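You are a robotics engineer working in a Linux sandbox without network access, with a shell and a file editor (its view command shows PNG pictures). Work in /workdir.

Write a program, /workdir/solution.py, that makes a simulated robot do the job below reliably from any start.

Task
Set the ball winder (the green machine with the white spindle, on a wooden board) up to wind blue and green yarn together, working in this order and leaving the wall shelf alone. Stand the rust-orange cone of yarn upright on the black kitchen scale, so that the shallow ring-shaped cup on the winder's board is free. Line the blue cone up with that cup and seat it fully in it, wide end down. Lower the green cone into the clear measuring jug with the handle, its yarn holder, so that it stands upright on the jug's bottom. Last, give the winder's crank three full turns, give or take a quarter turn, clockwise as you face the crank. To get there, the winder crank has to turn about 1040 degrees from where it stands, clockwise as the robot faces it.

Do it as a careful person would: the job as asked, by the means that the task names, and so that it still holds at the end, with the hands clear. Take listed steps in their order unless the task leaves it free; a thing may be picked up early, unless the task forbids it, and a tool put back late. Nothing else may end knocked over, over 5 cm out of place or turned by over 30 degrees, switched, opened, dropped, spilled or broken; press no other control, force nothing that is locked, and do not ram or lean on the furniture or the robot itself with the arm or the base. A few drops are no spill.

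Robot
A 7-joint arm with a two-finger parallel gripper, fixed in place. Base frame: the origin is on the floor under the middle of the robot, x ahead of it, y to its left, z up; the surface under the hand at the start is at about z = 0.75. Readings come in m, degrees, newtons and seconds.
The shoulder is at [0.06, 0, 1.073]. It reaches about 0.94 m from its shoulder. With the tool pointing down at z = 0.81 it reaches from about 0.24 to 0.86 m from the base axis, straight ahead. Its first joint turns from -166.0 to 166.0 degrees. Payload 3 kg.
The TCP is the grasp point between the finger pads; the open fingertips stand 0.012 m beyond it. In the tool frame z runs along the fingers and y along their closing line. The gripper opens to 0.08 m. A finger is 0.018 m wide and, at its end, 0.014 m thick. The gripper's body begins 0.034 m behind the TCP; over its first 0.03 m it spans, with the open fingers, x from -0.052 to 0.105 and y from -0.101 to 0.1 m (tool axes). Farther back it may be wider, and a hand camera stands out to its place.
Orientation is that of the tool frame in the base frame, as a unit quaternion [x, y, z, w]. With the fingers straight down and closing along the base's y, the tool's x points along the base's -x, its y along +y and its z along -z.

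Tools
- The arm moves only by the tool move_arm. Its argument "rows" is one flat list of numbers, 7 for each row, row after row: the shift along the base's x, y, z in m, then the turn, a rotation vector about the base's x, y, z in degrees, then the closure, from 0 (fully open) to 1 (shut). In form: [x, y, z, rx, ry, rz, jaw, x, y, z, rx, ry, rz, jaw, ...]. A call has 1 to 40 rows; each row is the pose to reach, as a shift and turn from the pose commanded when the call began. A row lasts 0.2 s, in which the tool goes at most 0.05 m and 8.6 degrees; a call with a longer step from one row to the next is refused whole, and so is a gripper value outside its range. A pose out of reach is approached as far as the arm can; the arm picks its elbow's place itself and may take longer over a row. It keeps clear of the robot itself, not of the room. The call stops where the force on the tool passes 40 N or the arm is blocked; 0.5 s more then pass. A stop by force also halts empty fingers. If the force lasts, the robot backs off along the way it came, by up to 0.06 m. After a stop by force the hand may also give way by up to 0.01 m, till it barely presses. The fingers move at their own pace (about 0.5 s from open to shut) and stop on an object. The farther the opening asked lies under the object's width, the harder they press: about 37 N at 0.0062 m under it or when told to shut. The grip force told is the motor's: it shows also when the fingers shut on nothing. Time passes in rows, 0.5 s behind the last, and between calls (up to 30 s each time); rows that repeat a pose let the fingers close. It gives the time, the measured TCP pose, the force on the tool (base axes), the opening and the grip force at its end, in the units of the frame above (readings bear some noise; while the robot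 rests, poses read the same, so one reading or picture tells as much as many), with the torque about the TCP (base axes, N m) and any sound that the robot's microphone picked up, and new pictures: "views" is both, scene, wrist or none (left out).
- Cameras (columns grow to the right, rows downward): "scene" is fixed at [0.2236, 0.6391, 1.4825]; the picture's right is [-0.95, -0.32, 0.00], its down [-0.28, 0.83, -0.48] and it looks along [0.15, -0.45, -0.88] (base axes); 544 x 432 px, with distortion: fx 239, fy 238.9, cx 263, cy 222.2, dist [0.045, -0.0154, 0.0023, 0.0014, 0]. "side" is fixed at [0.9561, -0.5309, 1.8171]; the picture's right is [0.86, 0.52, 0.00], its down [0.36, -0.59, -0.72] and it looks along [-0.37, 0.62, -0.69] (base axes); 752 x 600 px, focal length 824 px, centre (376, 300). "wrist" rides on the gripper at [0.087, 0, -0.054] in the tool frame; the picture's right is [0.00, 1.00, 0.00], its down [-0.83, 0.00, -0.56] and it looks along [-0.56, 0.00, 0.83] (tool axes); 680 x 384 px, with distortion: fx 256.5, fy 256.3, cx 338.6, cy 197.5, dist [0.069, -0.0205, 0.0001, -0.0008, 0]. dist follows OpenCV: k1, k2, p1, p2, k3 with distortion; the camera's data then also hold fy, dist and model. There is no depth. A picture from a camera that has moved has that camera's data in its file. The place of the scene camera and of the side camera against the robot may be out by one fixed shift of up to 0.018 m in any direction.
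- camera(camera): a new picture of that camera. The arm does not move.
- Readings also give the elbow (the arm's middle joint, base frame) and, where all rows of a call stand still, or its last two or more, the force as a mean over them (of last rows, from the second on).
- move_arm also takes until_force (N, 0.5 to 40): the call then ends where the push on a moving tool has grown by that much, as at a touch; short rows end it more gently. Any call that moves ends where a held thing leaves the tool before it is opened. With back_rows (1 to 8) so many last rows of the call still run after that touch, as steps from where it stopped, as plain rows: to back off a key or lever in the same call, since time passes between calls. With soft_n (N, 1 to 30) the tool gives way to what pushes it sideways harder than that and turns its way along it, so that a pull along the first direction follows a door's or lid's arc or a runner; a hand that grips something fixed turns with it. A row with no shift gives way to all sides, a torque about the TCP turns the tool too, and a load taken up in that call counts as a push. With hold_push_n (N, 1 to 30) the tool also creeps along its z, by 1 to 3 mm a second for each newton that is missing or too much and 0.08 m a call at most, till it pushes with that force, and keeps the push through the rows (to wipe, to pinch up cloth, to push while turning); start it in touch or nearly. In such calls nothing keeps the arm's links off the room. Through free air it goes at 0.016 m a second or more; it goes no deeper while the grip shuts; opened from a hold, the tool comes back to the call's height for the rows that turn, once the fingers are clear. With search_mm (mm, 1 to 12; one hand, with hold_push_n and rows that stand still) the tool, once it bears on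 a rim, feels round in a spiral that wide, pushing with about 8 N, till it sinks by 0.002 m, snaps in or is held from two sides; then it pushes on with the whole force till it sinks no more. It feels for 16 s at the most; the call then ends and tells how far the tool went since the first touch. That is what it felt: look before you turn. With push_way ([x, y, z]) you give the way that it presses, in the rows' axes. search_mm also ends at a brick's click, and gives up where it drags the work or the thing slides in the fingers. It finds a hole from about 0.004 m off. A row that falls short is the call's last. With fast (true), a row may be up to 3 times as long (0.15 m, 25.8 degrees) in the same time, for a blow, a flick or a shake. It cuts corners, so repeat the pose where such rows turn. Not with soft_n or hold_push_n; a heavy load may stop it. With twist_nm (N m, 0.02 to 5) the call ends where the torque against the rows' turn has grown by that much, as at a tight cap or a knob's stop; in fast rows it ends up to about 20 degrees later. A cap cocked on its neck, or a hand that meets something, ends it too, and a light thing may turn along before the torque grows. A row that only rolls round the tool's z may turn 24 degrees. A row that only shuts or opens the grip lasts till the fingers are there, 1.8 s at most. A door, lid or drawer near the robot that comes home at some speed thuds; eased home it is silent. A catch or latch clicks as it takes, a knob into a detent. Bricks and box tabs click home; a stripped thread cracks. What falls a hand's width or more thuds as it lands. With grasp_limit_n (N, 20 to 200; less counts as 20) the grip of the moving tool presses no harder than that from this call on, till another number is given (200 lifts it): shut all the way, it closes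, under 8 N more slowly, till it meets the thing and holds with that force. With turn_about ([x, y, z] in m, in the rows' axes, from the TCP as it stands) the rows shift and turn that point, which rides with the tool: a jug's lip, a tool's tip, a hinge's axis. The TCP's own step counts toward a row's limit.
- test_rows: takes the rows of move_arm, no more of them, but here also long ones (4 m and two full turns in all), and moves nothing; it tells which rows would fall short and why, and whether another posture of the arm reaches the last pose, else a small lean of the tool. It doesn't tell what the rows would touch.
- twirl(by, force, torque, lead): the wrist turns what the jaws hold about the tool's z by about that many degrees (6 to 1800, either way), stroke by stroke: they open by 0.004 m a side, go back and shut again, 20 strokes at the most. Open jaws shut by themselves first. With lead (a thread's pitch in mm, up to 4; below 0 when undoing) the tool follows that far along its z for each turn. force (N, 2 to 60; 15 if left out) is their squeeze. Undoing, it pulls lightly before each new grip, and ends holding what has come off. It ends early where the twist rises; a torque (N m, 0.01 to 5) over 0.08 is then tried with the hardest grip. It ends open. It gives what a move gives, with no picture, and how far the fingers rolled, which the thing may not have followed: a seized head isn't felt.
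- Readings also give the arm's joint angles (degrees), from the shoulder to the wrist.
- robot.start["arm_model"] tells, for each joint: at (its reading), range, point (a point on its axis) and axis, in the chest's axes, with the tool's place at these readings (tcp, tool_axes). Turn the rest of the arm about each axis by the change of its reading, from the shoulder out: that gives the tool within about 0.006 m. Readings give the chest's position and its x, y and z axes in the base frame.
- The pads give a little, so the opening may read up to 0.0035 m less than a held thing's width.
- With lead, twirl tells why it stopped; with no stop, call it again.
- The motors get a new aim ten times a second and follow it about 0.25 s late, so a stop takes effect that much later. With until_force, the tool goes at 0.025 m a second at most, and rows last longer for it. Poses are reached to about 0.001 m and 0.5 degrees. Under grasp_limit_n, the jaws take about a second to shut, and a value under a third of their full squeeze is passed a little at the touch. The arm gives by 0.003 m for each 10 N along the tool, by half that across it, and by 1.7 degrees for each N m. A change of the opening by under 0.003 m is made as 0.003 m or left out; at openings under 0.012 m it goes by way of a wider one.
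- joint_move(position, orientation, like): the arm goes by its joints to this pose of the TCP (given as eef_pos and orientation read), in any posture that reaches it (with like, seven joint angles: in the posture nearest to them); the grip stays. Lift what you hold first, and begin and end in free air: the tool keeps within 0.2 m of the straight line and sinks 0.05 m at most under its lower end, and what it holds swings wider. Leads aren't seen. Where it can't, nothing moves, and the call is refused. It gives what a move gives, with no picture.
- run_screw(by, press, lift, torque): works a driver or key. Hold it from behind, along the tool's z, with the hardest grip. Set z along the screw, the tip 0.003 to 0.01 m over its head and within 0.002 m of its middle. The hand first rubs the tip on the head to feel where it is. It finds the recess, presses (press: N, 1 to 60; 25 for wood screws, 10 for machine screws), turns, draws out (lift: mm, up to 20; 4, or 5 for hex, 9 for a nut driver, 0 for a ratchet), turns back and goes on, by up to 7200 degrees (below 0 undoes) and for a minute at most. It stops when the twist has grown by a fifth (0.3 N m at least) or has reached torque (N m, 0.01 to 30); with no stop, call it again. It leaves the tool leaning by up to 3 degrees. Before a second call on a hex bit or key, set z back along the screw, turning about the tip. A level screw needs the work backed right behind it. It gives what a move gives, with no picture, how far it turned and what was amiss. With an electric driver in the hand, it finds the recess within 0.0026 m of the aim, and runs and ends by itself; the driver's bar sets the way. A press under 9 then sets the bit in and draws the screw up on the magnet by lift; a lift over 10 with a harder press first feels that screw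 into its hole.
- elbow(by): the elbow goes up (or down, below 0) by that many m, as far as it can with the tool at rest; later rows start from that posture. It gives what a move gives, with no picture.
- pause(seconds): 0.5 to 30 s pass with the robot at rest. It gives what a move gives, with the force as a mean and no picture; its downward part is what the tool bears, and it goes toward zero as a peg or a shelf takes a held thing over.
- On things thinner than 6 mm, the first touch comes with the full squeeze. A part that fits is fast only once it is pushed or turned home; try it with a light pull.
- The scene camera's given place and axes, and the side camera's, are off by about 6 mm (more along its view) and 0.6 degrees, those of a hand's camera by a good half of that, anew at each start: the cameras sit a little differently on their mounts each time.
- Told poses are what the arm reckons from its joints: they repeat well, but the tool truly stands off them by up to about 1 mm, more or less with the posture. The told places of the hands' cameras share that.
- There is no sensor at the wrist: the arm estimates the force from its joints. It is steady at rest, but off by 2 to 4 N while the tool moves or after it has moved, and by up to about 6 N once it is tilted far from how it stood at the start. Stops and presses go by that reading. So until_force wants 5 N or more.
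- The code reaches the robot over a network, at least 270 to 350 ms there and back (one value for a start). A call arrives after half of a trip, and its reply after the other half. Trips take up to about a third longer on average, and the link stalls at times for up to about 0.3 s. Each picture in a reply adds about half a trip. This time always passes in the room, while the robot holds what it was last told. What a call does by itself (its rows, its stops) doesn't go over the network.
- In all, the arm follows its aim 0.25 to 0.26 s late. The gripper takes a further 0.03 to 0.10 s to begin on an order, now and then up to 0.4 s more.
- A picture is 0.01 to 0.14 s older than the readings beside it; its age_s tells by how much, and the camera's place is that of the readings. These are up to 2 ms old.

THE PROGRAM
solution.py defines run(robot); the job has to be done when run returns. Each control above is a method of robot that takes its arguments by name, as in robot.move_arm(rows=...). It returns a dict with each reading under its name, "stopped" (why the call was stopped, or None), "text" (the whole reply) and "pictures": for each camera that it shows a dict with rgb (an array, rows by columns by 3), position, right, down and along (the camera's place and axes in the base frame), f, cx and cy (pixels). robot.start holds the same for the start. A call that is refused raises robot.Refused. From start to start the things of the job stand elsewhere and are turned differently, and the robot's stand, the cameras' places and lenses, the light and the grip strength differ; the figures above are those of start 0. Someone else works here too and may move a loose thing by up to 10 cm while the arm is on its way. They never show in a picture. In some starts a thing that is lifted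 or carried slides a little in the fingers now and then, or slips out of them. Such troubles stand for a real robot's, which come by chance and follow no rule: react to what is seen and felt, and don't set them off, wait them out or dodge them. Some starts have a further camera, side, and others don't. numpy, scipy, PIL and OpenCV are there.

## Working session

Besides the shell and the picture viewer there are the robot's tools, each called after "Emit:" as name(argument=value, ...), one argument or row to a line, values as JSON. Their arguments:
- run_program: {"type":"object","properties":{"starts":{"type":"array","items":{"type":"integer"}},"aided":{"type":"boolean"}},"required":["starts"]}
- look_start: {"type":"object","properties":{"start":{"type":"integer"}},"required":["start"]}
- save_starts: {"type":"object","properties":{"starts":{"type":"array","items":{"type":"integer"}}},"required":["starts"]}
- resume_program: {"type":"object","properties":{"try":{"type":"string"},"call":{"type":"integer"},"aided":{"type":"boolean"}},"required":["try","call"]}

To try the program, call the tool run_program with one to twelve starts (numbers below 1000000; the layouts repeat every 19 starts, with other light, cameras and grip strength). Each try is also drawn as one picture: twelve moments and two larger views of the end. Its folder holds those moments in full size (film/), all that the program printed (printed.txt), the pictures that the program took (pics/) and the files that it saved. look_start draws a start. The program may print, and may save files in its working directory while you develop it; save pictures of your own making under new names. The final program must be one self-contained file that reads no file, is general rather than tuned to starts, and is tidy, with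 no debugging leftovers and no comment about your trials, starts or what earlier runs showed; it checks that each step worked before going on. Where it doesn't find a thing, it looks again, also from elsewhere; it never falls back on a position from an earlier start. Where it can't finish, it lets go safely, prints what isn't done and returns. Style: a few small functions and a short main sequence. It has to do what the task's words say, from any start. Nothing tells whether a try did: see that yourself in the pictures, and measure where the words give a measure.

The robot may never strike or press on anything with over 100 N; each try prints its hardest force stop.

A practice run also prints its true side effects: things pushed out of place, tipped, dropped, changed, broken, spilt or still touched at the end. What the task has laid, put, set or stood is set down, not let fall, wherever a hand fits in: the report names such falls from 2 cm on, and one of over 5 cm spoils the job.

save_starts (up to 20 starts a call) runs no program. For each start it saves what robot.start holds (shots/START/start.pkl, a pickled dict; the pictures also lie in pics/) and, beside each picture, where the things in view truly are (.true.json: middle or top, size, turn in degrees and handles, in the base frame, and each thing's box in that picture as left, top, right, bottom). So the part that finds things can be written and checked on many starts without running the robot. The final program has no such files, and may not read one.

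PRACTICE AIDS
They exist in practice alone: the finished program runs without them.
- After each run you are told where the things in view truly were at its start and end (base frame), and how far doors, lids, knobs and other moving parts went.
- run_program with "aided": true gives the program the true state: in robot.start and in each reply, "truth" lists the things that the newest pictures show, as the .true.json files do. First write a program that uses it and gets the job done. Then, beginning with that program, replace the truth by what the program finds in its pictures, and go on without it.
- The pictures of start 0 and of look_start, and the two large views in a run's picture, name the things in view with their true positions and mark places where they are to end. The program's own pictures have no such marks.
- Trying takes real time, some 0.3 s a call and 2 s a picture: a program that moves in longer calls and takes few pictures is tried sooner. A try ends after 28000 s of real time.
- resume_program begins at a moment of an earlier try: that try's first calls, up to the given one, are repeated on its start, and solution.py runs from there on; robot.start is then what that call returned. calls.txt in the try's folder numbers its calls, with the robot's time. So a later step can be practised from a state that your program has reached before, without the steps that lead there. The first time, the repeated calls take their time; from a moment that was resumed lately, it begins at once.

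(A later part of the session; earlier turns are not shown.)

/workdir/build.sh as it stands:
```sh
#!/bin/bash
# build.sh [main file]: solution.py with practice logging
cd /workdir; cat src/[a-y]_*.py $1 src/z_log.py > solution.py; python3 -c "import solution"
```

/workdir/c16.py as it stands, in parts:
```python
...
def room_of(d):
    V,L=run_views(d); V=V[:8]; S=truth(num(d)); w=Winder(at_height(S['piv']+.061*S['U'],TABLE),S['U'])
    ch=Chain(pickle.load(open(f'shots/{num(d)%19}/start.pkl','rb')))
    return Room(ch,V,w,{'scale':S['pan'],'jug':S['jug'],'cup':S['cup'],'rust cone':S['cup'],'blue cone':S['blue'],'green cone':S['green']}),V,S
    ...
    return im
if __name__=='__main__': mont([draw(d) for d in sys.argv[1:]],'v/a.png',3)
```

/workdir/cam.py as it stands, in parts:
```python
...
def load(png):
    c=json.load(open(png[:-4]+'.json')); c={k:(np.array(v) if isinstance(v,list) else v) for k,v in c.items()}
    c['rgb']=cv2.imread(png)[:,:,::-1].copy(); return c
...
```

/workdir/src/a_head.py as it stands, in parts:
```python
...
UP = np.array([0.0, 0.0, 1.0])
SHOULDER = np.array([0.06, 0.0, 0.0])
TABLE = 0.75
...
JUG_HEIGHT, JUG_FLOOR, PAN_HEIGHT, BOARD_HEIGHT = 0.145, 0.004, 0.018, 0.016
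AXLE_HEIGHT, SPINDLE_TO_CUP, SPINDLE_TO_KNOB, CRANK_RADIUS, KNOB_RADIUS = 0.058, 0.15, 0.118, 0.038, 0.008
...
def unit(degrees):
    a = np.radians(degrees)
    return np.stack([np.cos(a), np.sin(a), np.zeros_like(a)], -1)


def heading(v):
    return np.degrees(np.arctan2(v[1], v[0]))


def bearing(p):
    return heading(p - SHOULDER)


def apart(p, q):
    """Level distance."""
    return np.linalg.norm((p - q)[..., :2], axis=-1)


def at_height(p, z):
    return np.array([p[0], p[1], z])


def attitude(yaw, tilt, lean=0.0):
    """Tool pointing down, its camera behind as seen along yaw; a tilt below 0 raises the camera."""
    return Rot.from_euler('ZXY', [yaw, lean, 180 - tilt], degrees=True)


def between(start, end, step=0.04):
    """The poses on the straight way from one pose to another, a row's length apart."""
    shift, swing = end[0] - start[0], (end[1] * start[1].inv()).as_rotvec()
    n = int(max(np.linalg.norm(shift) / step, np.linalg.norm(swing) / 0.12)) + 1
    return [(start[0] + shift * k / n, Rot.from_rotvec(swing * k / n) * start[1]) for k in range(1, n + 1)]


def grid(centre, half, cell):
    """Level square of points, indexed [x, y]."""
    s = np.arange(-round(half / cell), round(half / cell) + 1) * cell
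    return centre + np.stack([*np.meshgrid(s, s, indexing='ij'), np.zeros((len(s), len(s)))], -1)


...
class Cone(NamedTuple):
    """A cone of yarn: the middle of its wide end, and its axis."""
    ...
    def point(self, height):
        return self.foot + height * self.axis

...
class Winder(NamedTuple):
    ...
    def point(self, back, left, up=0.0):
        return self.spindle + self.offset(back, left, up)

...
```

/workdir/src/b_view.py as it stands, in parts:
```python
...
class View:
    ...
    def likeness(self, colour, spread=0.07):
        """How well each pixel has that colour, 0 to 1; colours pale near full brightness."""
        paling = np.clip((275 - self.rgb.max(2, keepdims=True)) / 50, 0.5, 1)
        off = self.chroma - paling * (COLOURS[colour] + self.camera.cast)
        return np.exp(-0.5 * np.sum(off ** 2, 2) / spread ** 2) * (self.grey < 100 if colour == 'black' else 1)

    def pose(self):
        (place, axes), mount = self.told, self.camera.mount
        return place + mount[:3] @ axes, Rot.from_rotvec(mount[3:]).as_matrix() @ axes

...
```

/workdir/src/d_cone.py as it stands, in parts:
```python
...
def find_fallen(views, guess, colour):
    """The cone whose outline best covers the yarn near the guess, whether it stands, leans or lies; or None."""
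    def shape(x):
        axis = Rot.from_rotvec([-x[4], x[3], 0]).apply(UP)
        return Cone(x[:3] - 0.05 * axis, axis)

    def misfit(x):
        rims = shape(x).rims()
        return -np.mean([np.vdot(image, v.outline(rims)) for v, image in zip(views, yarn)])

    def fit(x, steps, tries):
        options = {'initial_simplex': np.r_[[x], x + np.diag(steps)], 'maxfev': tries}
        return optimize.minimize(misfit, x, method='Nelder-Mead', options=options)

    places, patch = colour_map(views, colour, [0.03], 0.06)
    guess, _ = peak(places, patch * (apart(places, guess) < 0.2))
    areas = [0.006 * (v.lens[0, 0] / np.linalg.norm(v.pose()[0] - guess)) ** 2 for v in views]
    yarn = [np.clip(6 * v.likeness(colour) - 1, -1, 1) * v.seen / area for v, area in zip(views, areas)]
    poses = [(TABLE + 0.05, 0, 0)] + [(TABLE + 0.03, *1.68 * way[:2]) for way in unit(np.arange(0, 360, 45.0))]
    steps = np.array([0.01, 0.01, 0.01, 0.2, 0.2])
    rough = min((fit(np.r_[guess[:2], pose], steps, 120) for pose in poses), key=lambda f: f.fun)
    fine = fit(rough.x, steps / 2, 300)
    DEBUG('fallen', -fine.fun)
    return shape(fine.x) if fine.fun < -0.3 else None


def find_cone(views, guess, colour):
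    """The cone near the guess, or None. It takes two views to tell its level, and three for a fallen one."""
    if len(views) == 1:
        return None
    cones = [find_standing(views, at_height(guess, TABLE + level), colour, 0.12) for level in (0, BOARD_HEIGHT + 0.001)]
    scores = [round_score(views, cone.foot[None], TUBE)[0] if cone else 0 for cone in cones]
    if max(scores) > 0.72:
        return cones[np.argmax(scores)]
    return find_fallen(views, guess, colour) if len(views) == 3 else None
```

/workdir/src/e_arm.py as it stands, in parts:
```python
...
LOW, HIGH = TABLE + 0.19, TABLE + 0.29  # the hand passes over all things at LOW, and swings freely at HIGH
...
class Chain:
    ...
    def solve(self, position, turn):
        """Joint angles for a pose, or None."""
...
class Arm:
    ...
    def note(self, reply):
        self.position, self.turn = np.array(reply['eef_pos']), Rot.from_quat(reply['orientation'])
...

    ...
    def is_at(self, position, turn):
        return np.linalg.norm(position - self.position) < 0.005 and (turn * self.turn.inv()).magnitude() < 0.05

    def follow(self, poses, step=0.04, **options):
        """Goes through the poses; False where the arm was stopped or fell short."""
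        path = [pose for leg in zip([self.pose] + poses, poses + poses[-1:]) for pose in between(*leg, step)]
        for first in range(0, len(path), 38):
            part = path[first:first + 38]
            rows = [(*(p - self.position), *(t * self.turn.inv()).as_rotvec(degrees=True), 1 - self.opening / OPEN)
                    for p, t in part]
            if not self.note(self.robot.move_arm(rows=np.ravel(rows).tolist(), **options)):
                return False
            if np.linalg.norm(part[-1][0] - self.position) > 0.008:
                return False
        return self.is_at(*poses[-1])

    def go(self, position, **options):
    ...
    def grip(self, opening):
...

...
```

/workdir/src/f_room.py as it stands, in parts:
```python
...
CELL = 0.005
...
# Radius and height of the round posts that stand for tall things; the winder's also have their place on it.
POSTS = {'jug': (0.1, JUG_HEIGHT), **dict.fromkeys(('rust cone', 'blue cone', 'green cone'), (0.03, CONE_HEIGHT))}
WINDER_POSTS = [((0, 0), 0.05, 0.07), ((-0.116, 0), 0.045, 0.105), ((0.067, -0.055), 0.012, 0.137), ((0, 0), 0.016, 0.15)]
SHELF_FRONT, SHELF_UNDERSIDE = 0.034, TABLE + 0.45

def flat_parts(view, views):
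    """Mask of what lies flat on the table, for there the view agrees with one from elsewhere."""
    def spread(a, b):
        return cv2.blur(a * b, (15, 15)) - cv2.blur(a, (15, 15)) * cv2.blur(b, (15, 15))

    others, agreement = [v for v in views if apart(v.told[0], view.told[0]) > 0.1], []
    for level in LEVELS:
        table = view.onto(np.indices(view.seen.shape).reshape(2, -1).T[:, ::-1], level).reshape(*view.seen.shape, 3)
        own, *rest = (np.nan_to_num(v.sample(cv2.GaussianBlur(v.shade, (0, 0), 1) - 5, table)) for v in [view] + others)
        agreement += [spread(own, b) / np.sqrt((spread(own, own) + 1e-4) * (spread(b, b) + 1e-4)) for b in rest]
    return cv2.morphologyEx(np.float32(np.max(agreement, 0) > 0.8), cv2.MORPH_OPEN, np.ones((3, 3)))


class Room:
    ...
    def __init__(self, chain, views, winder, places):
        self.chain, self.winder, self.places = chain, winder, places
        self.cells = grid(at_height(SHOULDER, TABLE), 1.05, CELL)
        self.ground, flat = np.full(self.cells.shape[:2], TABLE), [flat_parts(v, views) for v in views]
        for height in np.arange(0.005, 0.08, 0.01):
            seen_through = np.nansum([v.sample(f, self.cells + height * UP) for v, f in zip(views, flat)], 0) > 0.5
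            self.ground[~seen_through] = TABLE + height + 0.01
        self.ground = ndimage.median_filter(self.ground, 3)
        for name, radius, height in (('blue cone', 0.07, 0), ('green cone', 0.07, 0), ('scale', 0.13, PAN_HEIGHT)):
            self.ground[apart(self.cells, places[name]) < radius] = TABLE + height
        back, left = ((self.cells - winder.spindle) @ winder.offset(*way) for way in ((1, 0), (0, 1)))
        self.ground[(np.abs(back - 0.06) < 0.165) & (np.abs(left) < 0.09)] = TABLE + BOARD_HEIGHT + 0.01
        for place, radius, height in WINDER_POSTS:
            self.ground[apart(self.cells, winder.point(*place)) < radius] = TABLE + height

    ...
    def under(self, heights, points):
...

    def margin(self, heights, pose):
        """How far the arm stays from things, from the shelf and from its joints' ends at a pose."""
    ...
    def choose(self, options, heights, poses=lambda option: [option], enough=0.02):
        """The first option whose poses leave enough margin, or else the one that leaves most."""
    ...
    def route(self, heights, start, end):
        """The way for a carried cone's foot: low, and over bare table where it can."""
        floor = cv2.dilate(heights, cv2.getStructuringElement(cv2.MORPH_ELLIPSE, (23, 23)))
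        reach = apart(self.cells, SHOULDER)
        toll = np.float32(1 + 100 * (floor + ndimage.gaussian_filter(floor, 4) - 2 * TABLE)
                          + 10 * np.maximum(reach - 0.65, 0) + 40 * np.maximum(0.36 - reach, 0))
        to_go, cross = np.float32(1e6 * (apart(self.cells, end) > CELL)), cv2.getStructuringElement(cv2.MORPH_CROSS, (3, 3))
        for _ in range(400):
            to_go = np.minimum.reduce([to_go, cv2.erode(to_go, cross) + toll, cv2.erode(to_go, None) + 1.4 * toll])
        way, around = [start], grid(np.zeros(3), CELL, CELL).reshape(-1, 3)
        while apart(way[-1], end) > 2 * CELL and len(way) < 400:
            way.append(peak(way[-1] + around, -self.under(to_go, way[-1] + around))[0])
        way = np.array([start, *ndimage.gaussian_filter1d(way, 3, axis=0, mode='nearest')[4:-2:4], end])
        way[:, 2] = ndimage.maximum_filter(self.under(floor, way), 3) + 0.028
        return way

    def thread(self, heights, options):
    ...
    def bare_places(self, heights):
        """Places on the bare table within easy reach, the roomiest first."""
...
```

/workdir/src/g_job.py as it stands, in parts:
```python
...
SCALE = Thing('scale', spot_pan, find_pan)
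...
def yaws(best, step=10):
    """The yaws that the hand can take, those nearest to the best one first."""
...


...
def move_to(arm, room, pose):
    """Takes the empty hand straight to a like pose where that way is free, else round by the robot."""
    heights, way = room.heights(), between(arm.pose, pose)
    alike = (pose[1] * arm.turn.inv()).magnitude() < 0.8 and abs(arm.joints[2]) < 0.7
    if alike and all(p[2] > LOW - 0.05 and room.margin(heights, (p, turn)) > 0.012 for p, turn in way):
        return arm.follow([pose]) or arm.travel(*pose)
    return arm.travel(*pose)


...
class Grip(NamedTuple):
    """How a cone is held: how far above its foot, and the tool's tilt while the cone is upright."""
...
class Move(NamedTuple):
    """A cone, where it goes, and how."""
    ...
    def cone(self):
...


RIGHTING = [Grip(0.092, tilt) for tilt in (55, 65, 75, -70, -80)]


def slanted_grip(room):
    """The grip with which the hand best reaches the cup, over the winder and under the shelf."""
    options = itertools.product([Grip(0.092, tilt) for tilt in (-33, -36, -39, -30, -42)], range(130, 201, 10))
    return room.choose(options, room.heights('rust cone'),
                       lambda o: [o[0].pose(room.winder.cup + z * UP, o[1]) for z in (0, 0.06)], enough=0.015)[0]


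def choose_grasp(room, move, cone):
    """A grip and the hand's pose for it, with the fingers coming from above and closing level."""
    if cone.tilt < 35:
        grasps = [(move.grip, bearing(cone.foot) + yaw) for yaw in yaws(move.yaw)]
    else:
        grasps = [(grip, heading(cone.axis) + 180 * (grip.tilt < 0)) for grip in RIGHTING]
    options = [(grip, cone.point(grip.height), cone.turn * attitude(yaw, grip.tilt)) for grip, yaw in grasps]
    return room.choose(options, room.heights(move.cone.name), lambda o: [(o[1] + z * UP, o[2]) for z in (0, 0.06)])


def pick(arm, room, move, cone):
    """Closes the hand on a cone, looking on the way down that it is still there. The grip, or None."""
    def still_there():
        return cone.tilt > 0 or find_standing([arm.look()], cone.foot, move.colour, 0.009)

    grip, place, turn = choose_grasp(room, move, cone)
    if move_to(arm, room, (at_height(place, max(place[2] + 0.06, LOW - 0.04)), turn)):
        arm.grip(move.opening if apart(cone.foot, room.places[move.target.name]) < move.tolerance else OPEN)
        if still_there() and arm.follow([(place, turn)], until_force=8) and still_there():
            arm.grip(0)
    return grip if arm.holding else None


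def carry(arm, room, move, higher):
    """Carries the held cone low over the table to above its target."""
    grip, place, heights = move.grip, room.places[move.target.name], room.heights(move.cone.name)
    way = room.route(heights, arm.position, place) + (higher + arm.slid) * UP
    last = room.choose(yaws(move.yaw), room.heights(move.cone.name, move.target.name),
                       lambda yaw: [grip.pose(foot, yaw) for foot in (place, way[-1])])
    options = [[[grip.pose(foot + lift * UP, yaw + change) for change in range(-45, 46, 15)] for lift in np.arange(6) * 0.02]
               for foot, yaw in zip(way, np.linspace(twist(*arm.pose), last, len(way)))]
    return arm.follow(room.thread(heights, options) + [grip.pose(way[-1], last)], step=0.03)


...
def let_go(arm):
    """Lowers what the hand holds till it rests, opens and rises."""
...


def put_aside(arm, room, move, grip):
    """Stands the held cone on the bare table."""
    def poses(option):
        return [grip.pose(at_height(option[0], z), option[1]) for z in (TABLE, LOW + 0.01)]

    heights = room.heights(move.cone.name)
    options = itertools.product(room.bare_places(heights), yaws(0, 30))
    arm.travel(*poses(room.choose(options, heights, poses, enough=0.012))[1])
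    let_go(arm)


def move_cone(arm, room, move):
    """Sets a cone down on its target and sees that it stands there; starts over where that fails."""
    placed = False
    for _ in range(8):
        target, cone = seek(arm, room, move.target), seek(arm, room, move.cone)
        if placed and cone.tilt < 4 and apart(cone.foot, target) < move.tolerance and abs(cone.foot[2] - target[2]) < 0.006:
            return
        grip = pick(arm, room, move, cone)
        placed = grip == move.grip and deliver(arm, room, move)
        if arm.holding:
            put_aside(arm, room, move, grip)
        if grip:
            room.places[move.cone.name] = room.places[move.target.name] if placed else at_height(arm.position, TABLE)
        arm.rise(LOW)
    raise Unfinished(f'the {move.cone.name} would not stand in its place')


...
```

```bash
cd /workdir && grep -n "wind\|knob\|crank" runs/014_start0/log.txt | grep -v "winder" | sed -E 's/\/turn_crank//; s/move_ //; s/, /,/g' | awk '/rise|knob|crank [0-9]|grip/{print p2; print p1; print; p1=p2=""; next}{p2=p1;p1=$0}' | grep -v '^$' | tail -42 | cut -c1-150
```

```text
311:109 PIC 35 look_down see_crank turn_crank
315:      crank 40.0
317:110 t266 5 move_to/look_down/see_crank [0.722,0.146,1.01] r0.68 tw-45 ti-22 w 0.0798 F [-2.2,-0.4,1.4] q [12,38,-5,70,17,89,37]  
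318:111 PIC 36 look_down see_crank turn_crank
322:      crank 40.0
323:        . knob 42.0 0.7 0.35
324:112 t268 4 grip/wind [0.722,0.146,1.01] r0.68 tw-45 ti-22 w 0.0296 F [-2.3,-0.4,1.4] q [12,38,-5,70,17,89,37]  
333:121 t293 7 wind [0.664,0.195,0.771] r0.63 tw27 ti20 w 0.0157 F [-1.2,-3.4,-2.7] q [5,41,11,110,41,26,-65]  
334:122 t295 4 wind [0.666,0.196,0.78] r0.64 tw27 ti20 w 0.0257 F [-1.7,-0.3,0.1] q [9,39,9,113,39,19,-64]  
335:123 t297 4 grip/wind [0.666,0.196,0.78] r0.64 tw27 ti20 w 0.0297 F [-1.6,-0.6,0.1] q [9,39,9,113,39,19,-64]  
336:124 t304 5 rise/wind [0.666,0.196,0.94] r0.64 tw27 ti20 w 0.0297 F [-2.1,-1.1,-0.4] q [12,20,4,116,30,34,-51]  
337:125 t306 4 grip/look_down/see_crank [0.666,0.196,0.94] r0.64 tw27 ti20 w 0.0795 F [-2.3,-1.1,-0.6] q [12,20,4,116,30,34,-51]  
342:129 PIC 37 look_down see_crank turn_crank
346:      crank 177.9
348:130 t315 6 move_to/look_down/see_crank [0.722,0.143,0.95] r0.68 tw45 ti-22 w 0.0795 F [-0.1,-0.9,0.1] q [19,41,-4,75,-12,81,-38]  
349:131 PIC 38 look_down see_crank turn_crank
353:      crank 177.9
354:        . knob 180.0 0.66 0.18
355:132 t317 4 grip/wind [0.722,0.143,0.95] r0.68 tw45 ti-22 w 0.0301 F [-0.4,-0.4,0.3] q [19,41,-4,75,-12,81,-38]  
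372:149 t365 7 wind [0.667,0.194,0.77] r0.64 tw27 ti20 w 0.0156 F [-0.6,-4.0,-6.2] q [-1,42,17,110,33,25,-60]  
373:150 t368 4 wind [0.668,0.195,0.78] r0.64 tw27 ti20 w 0.0256 F [-2.8,-1.7,-1.2] q [4,40,14,113,30,17,-58]  
374:151 t370 4 grip/wind [0.668,0.195,0.78] r0.64 tw27 ti20 w 0.0296 F [-2.8,-1.8,-1.3] q [4,40,14,113,30,17,-58]  
375:152 t377 5 rise/wind [0.669,0.194,0.939] r0.64 tw27 ti20 w 0.0296 F [-2.2,-2.2,-1.1] q [5,20,11,116,25,33,-48]  
376:153 t379 4 grip/look_down/see_crank [0.668,0.194,0.94] r0.64 tw27 ti20 w 0.08 F [-1.8,-1.9,-0.3] q [5,20,11,116,25,33,-48]  
381:157 PIC 39 look_down see_crank turn_crank
385:      crank 534.0
387:158 t387 6 move_to/look_down/see_crank [0.723,0.143,0.95] r0.68 tw45 ti-22 w 0.08 F [-0.4,-1.3,1.4] q [19,41,-4,75,-12,82,-38]  
388:159 PIC 40 look_down see_crank turn_crank
392:      crank 534.0
393:        . knob 177.0 0.66 0.17
394:160 t390 4 grip/wind [0.722,0.143,0.95] r0.68 tw45 ti-22 w 0.0298 F [-1.3,-0.3,1.4] q [19,41,-4,74,-12,82,-38]  
421:187 t462 7 wind [0.674,0.189,0.848] r0.64 tw28 ti20 w 0.0157 F [-1.2,3.0,5.6] q [-3,33,18,112,30,32,-56]  
422:188 t464 4 wind [0.675,0.184,0.847] r0.64 tw28 ti20 w 0.0257 F [-3.7,-0.9,-0.9] q [1,32,15,115,26,24,-53]  
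423:189 t466 4 grip/wind [0.675,0.184,0.847] r0.64 tw28 ti20 w 0.0297 F [-3.6,-0.8,-0.9] q [1,32,15,115,26,24,-53]  
424:190 t471 4 rise/wind [0.675,0.184,0.939] r0.64 tw28 ti20 w 0.0297 F [-2.2,-1.2,1.5] q [1,21,14,115,24,34,-48]  
425:191 t473 4 grip/look_down/see_crank [0.675,0.184,0.939] r0.64 tw28 ti20 w 0.08 F [-2.4,-1.2,1.5] q [1,21,14,115,24,34,-48]  
430:195 PIC 41 look_down see_crank turn_crank
434:      crank 1098.0
436:196 t482 6 move_to/look_down/see_crank [0.723,0.142,0.95] r0.68 tw45 ti-22 w 0.08 F [0.6,-1.0,1.9] q [19,41,-4,74,-12,82,-38]  
437:197 PIC 42 look_down see_crank turn_crank
441:      crank 1098.0
442:        . knob 13.0 0.44 0.23
```

```bash
cd /workdir && python3 - <<'E'
def sub(p,*pairs):
    s=open(p).read()
    for a,b in pairs:
        assert s.count(a)==1,(p,a,s.count(a))
        s=s.replace(a,b)
    open(p,'w').write(s)
def block(p,a,b,new):
    s=open(p).read(); i=s.index(a); j=s.index(b,i); open(p,'w').write(s[:i]+new+s[j:])

sub('src/e_arm.py',("np.linalg.norm(position - self.position) < 0.005 and","np.linalg.norm(position - self.position) < 0.008 and"),
("""            if not self.note(self.robot.move_arm(rows=np.ravel(rows).tolist(), **options)):
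                return False
            if np.linalg.norm(part[-1][0] - self.position) > 0.008:
                return False
        return self.is_at(*poses[-1])
""","""            if not self.note(self.robot.move_arm(rows=np.ravel(rows).tolist(), **options)) or not self.is_at(*part[-1]):
                return False
        return True
"""))
sub('src/d_cone.py',("""    yarn = [np.clip(6 * v.likeness(colour) - 1, -1, 1) * v.seen / area for v, area in zip(views, areas)]
""","""    yarn = [np.clip(6 * v.likeness(colour) * v.roughness() - 1, -1, 1) * v.seen / area for v, area in zip(views, areas)]
"""),("for level in (0, BOARD_HEIGHT + 0.001)]","for level in (0, 0.008, 0.017, 0.026)]"))
sub('src/b_view.py',("    def pose(self):",'''    def roughness(self):
        """Mask of what has a fine texture, like yarn and unlike wood."""
        return cv2.blur(np.float32(np.abs(self.shade - cv2.GaussianBlur(self.shade, (0, 0), 1.5)) > 0.025), (9, 9)) > 0.45

    def pose(self):'''))
sub('src/f_room.py',("np.arange(0.005, 0.08, 0.01)","np.arange(0.005, 0.095, 0.01)"),
("self.ground[(np.abs(back - 0.06) < 0.165) & (np.abs(left) < 0.09)] = TABLE + BOARD_HEIGHT + 0.01","self.ground[(np.abs(back - 0.06) < 0.165) & (np.abs(left) < 0.09)] = TABLE + BOARD_HEIGHT"),
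("WINDER_POSTS = [((0, 0), 0.05, 0.07), ((-0.116, 0), 0.045, 0.105), ((0.067, -0.055), 0.012, 0.137), ((0, 0), 0.016, 0.15)]",
"""WINDER_POSTS = [((SPINDLE_TO_CUP, 0), 0.05, 0.026), ((0, 0), 0.05, 0.07), ((0, 0), 0.016, 0.15),
                ((-SPINDLE_TO_KNOB, 0), 0.045, 0.105), ((0.067, -0.055), 0.012, 0.137)]"""),
("def flat_parts(view, views):",'''def widened(heights, radius):
    return cv2.dilate(heights, cv2.getStructuringElement(cv2.MORPH_ELLIPSE, (2 * round(radius / CELL) + 1,) * 2))


def flat_parts(view, views):'''),
("""        floor = cv2.dilate(heights, cv2.getStructuringElement(cv2.MORPH_ELLIPSE, (23, 23)))
        reach = apart(self.cells, SHOULDER)
        toll = np.float32(1 + 100 * (floor + ndimage.gaussian_filter(floor, 4) - 2 * TABLE)
""","""        clutter, reach = widened(heights, 0.055) - TABLE, apart(self.cells, SHOULDER)
        toll = np.float32(1 + 100 * (clutter + ndimage.gaussian_filter(clutter, 4))
"""),
("""        way = np.array([start, *ndimage.gaussian_filter1d(way, 3, axis=0, mode='nearest')[4:-2:4], end])
        way[:, 2] = ndimage.maximum_filter(self.under(floor, way), 3) + 0.028
        return way
""","""        way = np.array([start, *ndimage.gaussian_filter1d(way, 3, axis=0, mode='nearest'), end])
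        floor = widened(np.where(apart(self.cells, start) < 0.06, np.minimum(heights, start[2] + 0.01), heights), 0.045)
        way[:, 2] = TABLE + np.maximum(1.1 * (ndimage.maximum_filter(self.under(floor, way), 13) - TABLE) + 0.012, 0.028)
        return np.array([way[0], *way[6:-3:6], way[-1]])
"""))
block('src/g_job.py',"RIGHTING = [","def slanted_grip",'''# For a cone that lies: first the grips with which it can be stood up again.
LYING_GRIPS = [[Grip(0.092, tilt) for tilt in tilts] for tilts in ((-70, -80, 55, 65, -55, -90), (80, 100, 120, 135, -115))]


''')
block('src/g_job.py',"def choose_grasp","def pick",'''def choose_grasp(room, move, cone):
    """A grip and the hand's pose for it. A lying cone may be taken a little askew; it turns in the jaws."""
    def poses(option):
        _, place, turn = option
        return [(p, turn) for p in (place, place + 0.06 * UP, at_height(place, LOW))]

    if cone.tilt < 35:
        grasps = [(move.grip, bearing(cone.foot) + yaw, 0) for yaw in yaws(move.yaw)]
    else:
        grasps = [(grip, heading(cone.axis) + 180 * (grip.tilt < 0) + roll, skew) for grips in LYING_GRIPS
                  for skew in (0, 12, -12, 25, -25) for roll in (0, 8, -8, 16, -16) for grip in grips]
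    options = [(grip, cone.point(grip.height), spin(skew) * cone.turn * attitude(yaw, grip.tilt)) for grip, yaw, skew in grasps]
    return room.choose(options, room.heights(move.cone.name), poses, enough=0.02 if cone.tilt < 35 else 0.006)


''')
sub('src/g_job.py',("way = room.route(heights, arm.position, place)","way = room.route(heights, arm.position - grip.height * UP, place)"),
("+ [grip.pose(way[-1], last)], step=0.03)","+ [grip.pose(way[-1], last)], step=0.045)"))
block('src/g_job.py',"def put_aside","def move_cone",'''def put_aside(arm, room, move, grip):
    """Takes the held cone to the bare table and stands it there, or lays it down where the arm can't do that."""
    def poses(option):
        stand, place, swing = option
        turn = spin(bearing(place) - bearing(arm.position) + swing) * arm.turn
        axis = (turn * attitude(0, grip.tilt).inv()).apply(UP)
        last = Cone(place, axis).turn.inv() * turn if stand else turn
        line = np.linspace(arm.position, place, 30)
        z = max(room.under(clutter, line).max() + 0.055 + 0.065 * axis[2], arm.position[2])
        way = [(at_height(arm.position, z), arm.turn), (at_height(place, z), turn), (place + 0.12 * UP, turn),
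               (place + 0.12 * UP, last), (place + (grip.height if stand else 0.04) * UP, last)]
        return [pose for leg in zip(way, way[1:]) for pose in between(*leg)]

    heights = room.heights(move.cone.name)
    clutter = widened(heights, 0.1)
    options = itertools.product((True, False), room.bare_places(heights), (0, 45, -45, 90, -90, 135, -135))
    way = poses(room.choose(options, heights, poses, enough=0.008))
    arm.follow([(at_height(arm.position, way[0][0][2]), arm.turn)] + [pose for pose in way if pose[0][2] > TABLE + 0.11])
    let_go(arm)


''')
sub('src/a_head.py',("def between(",'''def spin(degrees):
    return Rot.from_rotvec(degrees * UP, degrees=True)


def between('''))
E
cat > c22.py <<'E'
# offline: lying cones on real rooms
from c16 import *
class Fake2(Fake):
    holding=False
    def rise(s,z): pass
    def follow(s,poses,**k): s.poses=poses; return True
for d in sys.argv[1:]:
    room,V,S=room_of(d); m=Move('rust', SCALE, 0.04, slanted_grip(room))
    for u,v,hd in ((.13,.15,90),(.08,.16,90),(.08,.16,135),(.03,.2,45),(-.05,.27,270),(-.2,.1,0),(-.2,.1,90)):
        ax=unit(heading(S['U'])+hd)*np.cos(.117)-UP*.117; mid=at_height(S['piv']+u*S['U']+v*S['V'],TABLE+.03); c=Cone(mid-.055*ax,ax)
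        t0=time.time(); g,p,t=choose_grasp(room,m,c); H=room.heights('rust cone'); a=Fake2(p,t); put_aside(a,room,m,g)
        ms=[room.margin(H,q) for q in a.poses]; axis=(a.poses[-1][1]*attitude(0,g.tilt).inv()).apply(UP)
        Q=[room.chain.solve(*q) for q in a.poses]; jump=np.degrees(np.abs(np.diff([q for q in Q if q is not None],axis=0)).max())
        print(d[-7:],u,v,hd,f'tilt{g.tilt} m{room.margin(H,(p,t))*1000:.0f} | aside m{min(ms)*1000:.0f} stand{axis[2]:.1f} z{max(q[0][2] for q in a.poses):.2f} n{len(a.poses)} jump{jump:.0f} {time.time()-t0:.0f}s')
E
sed -i 's/V,L=run_views(d); V=V\[:8\];/V,L=run_views(d); V=V[:sum("survey" in l.get("who",["survey"]) for l in L[:8]) or 8];/' c16.py
python3 c16.py 014_start17 014_start0 014_start11 013_start1 010_start28 012_start10; python3 c22.py 014_start17 014_start0
```

```text
start17 rust ti-33 pick m19 tw180->180 min m13 3.2s z 4 4 4 4 4 2 2 2 2 2 2 2 2 2 3 3 3 3 3 3 3 3
start17 blue ti-33 pick m24 tw-50->190 min m12 2.5s z 2 2 2 2 2 11 11 11 11 11 3 2 2 2 4 4 4 4 4
start17 green ti0 pick m29 tw-20->-30 min m24 1.0s z 2 2 17 17 17 17 17 17 17
_start0 rust ti-33 pick m13 tw190->180 min m15 3.3s z 4 4 4 4 4 2 2 2 2 2 2 2 2 3 3 3 3 3 3 3 3 3 3
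_start0 blue ti-33 pick m31 tw160->190 min m13 3.6s z 2 2 2 2 2 2 2 2 2 2 2 2 2 2 2 2 2 4 4 4 4 4 4
_start0 green ti0 pick m18 tw160->-60 min m18 1.3s z 2 2 2 2 2 2 17 17 17 17 17 17
start11 rust ti-39 pick m6 tw190->160 min m13 3.1s z 4 4 4 4 4 2 2 2 2 2 2 2 2 3 3 3 3 3 3 3 3 3 3
start11 blue ti-39 pick m68 tw160->190 min m12 4.0s z 2 2 2 2 2 2 2 2 2 3 3 3 2 2 2 2 2 2 2 2 4 6 4 4 4 4
start11 green ti0 pick m36 tw0->-10 min m19 1.0s z 2 2 17 17 17 17 17 17
_start1 rust ti-36 pick m10 tw150->180 min m12 3.1s z 4 4 4 4 4 2 2 2 2 2 2 2 2 3 3 3 3 3 3 3 3 3
_start1 blue ti-36 pick m51 tw160->140 min m18 3.0s z 2 2 2 2 2 2 2 2 2 2 2 2 2 2 2 2 2 4 4 4 4 4 4
_start1 green ti0 pick m12 tw-30->-20 min m12 1.8s z 2 2 2 2 2 2 2 2 17 17 17 17 17 17 17 17
start28 rust ti-33 pick m13 tw190->180 min m14 3.1s z 4 4 4 6 4 2 2 2 2 2 2 2 2 3 3 3 3 3 3 3 3 3
start28 blue ti-33 pick m28 tw160->190 min m10 4.4s z 2 2 2 2 2 2 6 6 6 6 4 4 6 4 2 2 2 2 2 2 2 2 4 4 4 4 4 4 4
start28 green ti0 pick m34 tw0->-60 min m23 1.0s z 2 2 17 17 17 17 17 17
start10 rust ti-33 pick m16 tw190->180 min m13 3.0s z 4 4 4 4 2 2 2 4 2 2 3 3 3 3 3 3 3 3 3 3 3
start10 blue ti-33 pick m20 tw-30->190 min m17 2.5s z 2 2 2 2 2 2 2 2 2 2 2 2 2 2 2 2 4 4 4 4 4
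start10 green ti0 pick m23 tw10->-70 min m21 1.3s z 2 2 2 2 17 17 17 17 17 17 17
start17 0.13 0.15 90 tilt120 m0 | aside m4 stand-0.1 z0.95 n16 jump13 7s
start17 0.08 0.16 90 tilt-115 m6 | aside m38 stand-0.1 z0.90 n14 jump11 5s
start17 0.08 0.16 135 tilt-80 m13 | aside m35 stand-0.1 z0.90 n14 jump9 3s
start17 0.03 0.2 45 tilt100 m6 | aside m38 stand-0.1 z0.90 n14 jump11 5s
start17 -0.05 0.27 270 tilt-80 m6 | aside m36 stand1.0 z0.92 n28 jump16 1s
start17 -0.2 0.1 0 tilt80 m6 | aside m64 stand-0.1 z0.90 n9 jump4 4s
start17 -0.2 0.1 90 tilt-90 m6 | aside m15 stand1.0 z0.92 n21 jump15 3s
_start0 0.13 0.15 90 tilt120 m0 | aside m4 stand-0.1 z0.95 n17 jump8 6s
_start0 0.08 0.16 90 tilt-115 m6 | aside m38 stand-0.1 z0.90 n15 jump6 5s
_start0 0.08 0.16 135 tilt-70 m7 | aside m35 stand1.0 z0.90 n28 jump21 0s
_start0 0.03 0.2 45 tilt120 m13 | aside m35 stand-0.1 z0.90 n15 jump5 5s
_start0 -0.05 0.27 270 tilt-90 m7 | aside m37 stand-0.1 z0.90 n14 jump4 3s
_start0 -0.2 0.1 0 tilt-90 m6 | aside m30 stand-0.1 z0.92 n11 jump4 3s
_start0 -0.2 0.1 90 tilt55 m10 | aside m26 stand1.0 z0.92 n25 jump14 1s
```

```bash
cd /workdir && cat > c23.py <<'E'
from c16 import *
from multiprocessing import Pool
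class Fake2(Fake):
    holding=False
    def rise(s,z): pass
    def follow(s,poses,**k): s.poses=poses; return True
def job(d):
    room,V,S=room_of(d); m=Move('rust', SCALE, 0.04, slanted_grip(room)); H=room.heights('rust cone'); out=[]
    for mid in list(room.bare_places(H))[:2]:
      row=[]
      for hd in range(0,360,45):
        ax=unit(bearing(mid)+hd)*np.cos(.117)-UP*.117; c=Cone(mid+.026*UP-.092*ax,ax)
        g,p,t=choose_grasp(room,m,c); a=Fake2(p,t); put_aside(a,room,m,g)
        axis=(a.poses[-1][1]*attitude(0,g.tilt).inv()).apply(UP)
        Q=[room.chain.solve(*q) for q in a.poses]; jump=np.degrees(np.abs(np.diff([q for q in Q if q is not None],axis=0)).max())
        row.append(f"{g.tilt}{'S' if axis[2]>.9 else 'L'}{jump:.0f}")
      out.append(f'r{apart(mid,SHOULDER):.2f} '+' '.join(row))
    return d[-7:]+' '+' | '.join(out)
if __name__=='__main__':
    for l in Pool(2).map(job,sys.argv[1:]): print(l)
E
time OMP_NUM_THREADS=1 python3 c23.py 014_start17 014_start0 014_start11 013_start1 010_start28 012_start10 010_start25 010_start13
```

```text
start17 r0.48 -70S26 55S20 55S13 -80L22 -70S130 -70S48 -70S13 -70S20 | r0.45 -70S26 55S20 55S13 55S20 -80S149 -70S53 -70S13 -70S20
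_start0 r0.58 -70S30 55S17 55S11 -80L11 -80L11 -70S54 -70S26 -70S17 | r0.58 -70S30 55S17 65S11 -80L11 -80L11 -70S54 -70S26 -70S17
start11 r0.44 -70S14 55S21 65S34 55S21 -80S21 -70S14 -70S14 -70S14 | r0.49 -90L17 65S22 65S31 -90L18 -70S53 -90L18 65S15 -70S14
_start1 r0.42 -70S16 55S82 55S15 55S59 -80S87 -70S24 -80S46 65S11 | r0.58 -70S15 65S140 -90L6 -70S68 -70S24 -90S16 -70S15 55S22
start28 r0.61 65S13 80L8 65S39 -80L9 -80L6 -90L9 -70S44 -80L8 | r0.56 -90L6 65S11 -90L7 -90L6 -80L12 -90L6 -90L6 55S10
start10 r0.52 -70S28 55S19 55S12 -80S19 -70S152 -70S64 -70S28 -70S19 | r0.44 -70S28 55S19 55S14 55S23 -80S148 -70S78 -70S34 -70S19
start25 r0.49 -70S26 55S20 55S13 -80L21 -70S15 -70S20 -70S30 -70S20 | r0.45 -70S26 55S20 55S13 55S20 -80S149 -70S27 -70S33 -70S20
start13 r0.59 -70S30 55S17 55S10 -70S17 -80L10 -70S51 -70S26 -70S17 | r0.58 -70S30 55S17 65S10 -70S17 -80L10 -70S53 -70S27 -70S17
real	1m10.393s
user	2m10.667s
sys	0m1.753s
```

```bash
cd /workdir && python3 - <<'E'
exec(open('/workdir/ed.py').read()) if False else None
open('/workdir/ed.py','w').write('''def sub(p,*pairs):
    s=open(p).read()
    for a,b in pairs:
        assert s.count(a)==1,(p,a,s.count(a))
        s=s.replace(a,b)
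    open(p,'w').write(s)
def block(p,a,b,new):
    s=open(p).read(); i=s.index(a); j=s.index(b,i); open(p,'w').write(s[:i]+new+s[j:])
''')
from ed import *
block('src/g_job.py',"def put_aside","def move_cone",'''def put_aside(arm, room, move, grip):
    """Takes the held cone to the bare table and stands it there, or lays it down where the arm can't do that."""
    def poses(option):
        place, swing, stand = option
        turn = spin(bearing(place) - bearing(arm.position) + swing) * arm.turn
        last = Cone(place, (turn * arm.turn.inv()).apply(axis)).turn.inv() * turn if stand else turn
        z = max(room.under(clutter, np.linspace(arm.position, place, 30)).max() + 0.055 + 0.065 * axis[2], arm.position[2])
        return path([(at_height(arm.position, z), arm.turn), (at_height(place, z), turn), (place + 0.12 * UP, turn),
                     (place + 0.12 * UP, last), (place + (grip.height if stand else 0.04) * UP, last)])

    heights, axis = room.heights(move.cone.name), (arm.turn * attitude(0, grip.tilt).inv()).apply(UP)
    clutter, places, swings = widened(heights, 0.1), list(room.bare_places(heights)), (0, 45, -45, 90, -90, 135, -135)
    tip_outward = bearing(arm.position) - heading(axis)
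    options = ([(place, swing, True) for place in places for swing in swings]
               + [(place, tip_outward + swing, False) for swing in swings for place in places])
    arm.follow(poses(room.choose(options, heights, poses, enough=0.008))[:-1])
    let_go(arm)


''')
block('src/a_head.py',"def between(","def grid(",'''def path(corners, step=0.04):
    """The poses on the straight ways from each of these poses to the next, a row's length apart."""
    poses = corners[:1]
    for start, end in zip(corners, corners[1:]):
        shift, swing = end[0] - start[0], (end[1] * start[1].inv()).as_rotvec()
        n = int(max(np.linalg.norm(shift) / step, np.linalg.norm(swing) / 0.12)) + 1
        poses += [(start[0] + shift * k / n, Rot.from_rotvec(swing * k / n) * start[1]) for k in range(1, n + 1)]
    return poses


''')
sub('src/e_arm.py',("""        path = [pose for leg in zip([self.pose] + poses, poses + poses[-1:]) for pose in between(*leg, step)]
        for first in range(0, len(path), 38):
            part = path[first:first + 38]
""","""        way = path([self.pose, *poses, poses[-1]], step)
        for first in range(1, len(way), 38):
            part = way[first:first + 38]
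"""))
sub('src/g_job.py',("between(arm.pose, pose)","path([arm.pose, pose])[1:]"))
sub('c23.py',("row.append(f\"{g.tilt}{'S' if axis[2]>.9 else 'L'}{jump:.0f}\")","row.append(f\"{g.tilt}{'S' if axis[2]>.9 else 'L'}{jump:.0f}/{np.degrees(max(abs(q[4]) for q in Q if q is not None)):.0f}\")"))
E
time OMP_NUM_THREADS=1 python3 c23.py 014_start17 014_start0 013_start1 012_start10; python3 -c "
import pickle;print(pickle.load(open('/workdir/shots/0/start.pkl','rb'))['arm_model']['range'])"
```

```text
start17 r0.48 -70S20/112 55S20/107 55S13/58 -80L118/86 -70S149/112 -70S13/90 -70S13/63 -70S20/112 | r0.45 -70S20/112 55S20/107 55S13/59 55S20/111 -80S107/112 -70S13/95 -70S13/63 -70S20/112
_start0 r0.58 -70S17/112 55S17/103 55S11/57 -80L26/43 -80L24/43 -70S17/112 -70S17/112 -70S17/112 | r0.58 -70S17/112 55S17/103 65S11/62 -80L27/43 -80L25/43 -70S17/112 -70S17/112 -70S17/112
_start1 r0.42 -70S16/111 55S38/126 55S15/60 55S15/113 -80S115/102 -70S22/100 -80S22/77 65S11/62 | r0.58 -70S15/61 65S140/117 -90L7/19 -70S68/77 -70S24/77 -90S16/118 -70S15/61 55S22/108
start10 r0.52 -70S19/112 55S19/106 55S12/58 -80S19/63 -70S140/112 -70S19/112 -70S19/112 -70S19/112 | r0.44 -70S19/112 55S19/106 55S12/60 55S19/112 -80S109/114 -70S19/112 -70S19/112 -70S19/112
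[[-164.0, 164.0], [-99.0, 99.0], [-164.0, 164.0], [6.0, 174.0], [-164.0, 164.0], [-33.0, 179.0], [-209.0, 119.0]]
real	0m28.150s
user	0m53.876s
sys	0m1.179s
```

```bash
cd /workdir && ./build.sh && cat > rs.py <<'E'
# summary of a run folder: trouble lines only
import sys,re,glob
for d in sorted(glob.glob(f'/workdir/runs/{sys.argv[1]}_*')):
    L=open(d+'/log.txt').read().split('\n'); out=[]; sc={}
    for l in L:
        m=re.match(r'\s+\. (\w+) (.*)',l)
        if m: sc.setdefault(m[1],[]).append(m[2].split()[0] if m[1] not in('jug','knob') else str(max(map(float,m[2].split()))) if m[1]=='jug' else m[2].split()[1])
        elif 'MOVED' in l or 'REFUSED' in l or re.search(r'tilt ([3-9]|\d\d)',l): out.append(re.sub(' +',' ',l).split('rel')[0][:110])
        elif ('stopped' in l and 'set_down' not in l and 'let_go' not in l) or 'short' in l or 'out of reach' in l: out.append(re.sub(r' q \[.*?\]','',l).replace('stopped in row','STOP').replace('/move_cone','').replace('move_ ','').replace(', ',',').replace('the held thing left the tool; the commanded pose','LOST')[:135])
        elif 'set_down' in l and 'stopped' in l: m=re.search(r', ([.\d]+)\] r.* w ([.\d]+)',l); sc.setdefault('down',[]).append(m[1]+'/'+m[2])
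    print('==',d.split('/')[-1],open(d+'/printed.txt').read().strip().split('\n')[-1],'| winds',sum('rise/wind' in l for l in L),'picks',sum('grip/pick' in l and 'w 0.05' in l for l in L))
    print('  ',' | '.join(k+' '+' '.join(v if k=='down' else sorted(v,key=float)[:2]) for k,v in sc.items() if k not in('stand','winder')))
    last=None
    for o in out:
        if o[:40]!=last: print('  ',o)
        last=o[:40]
E
```

```text
(no output)
```

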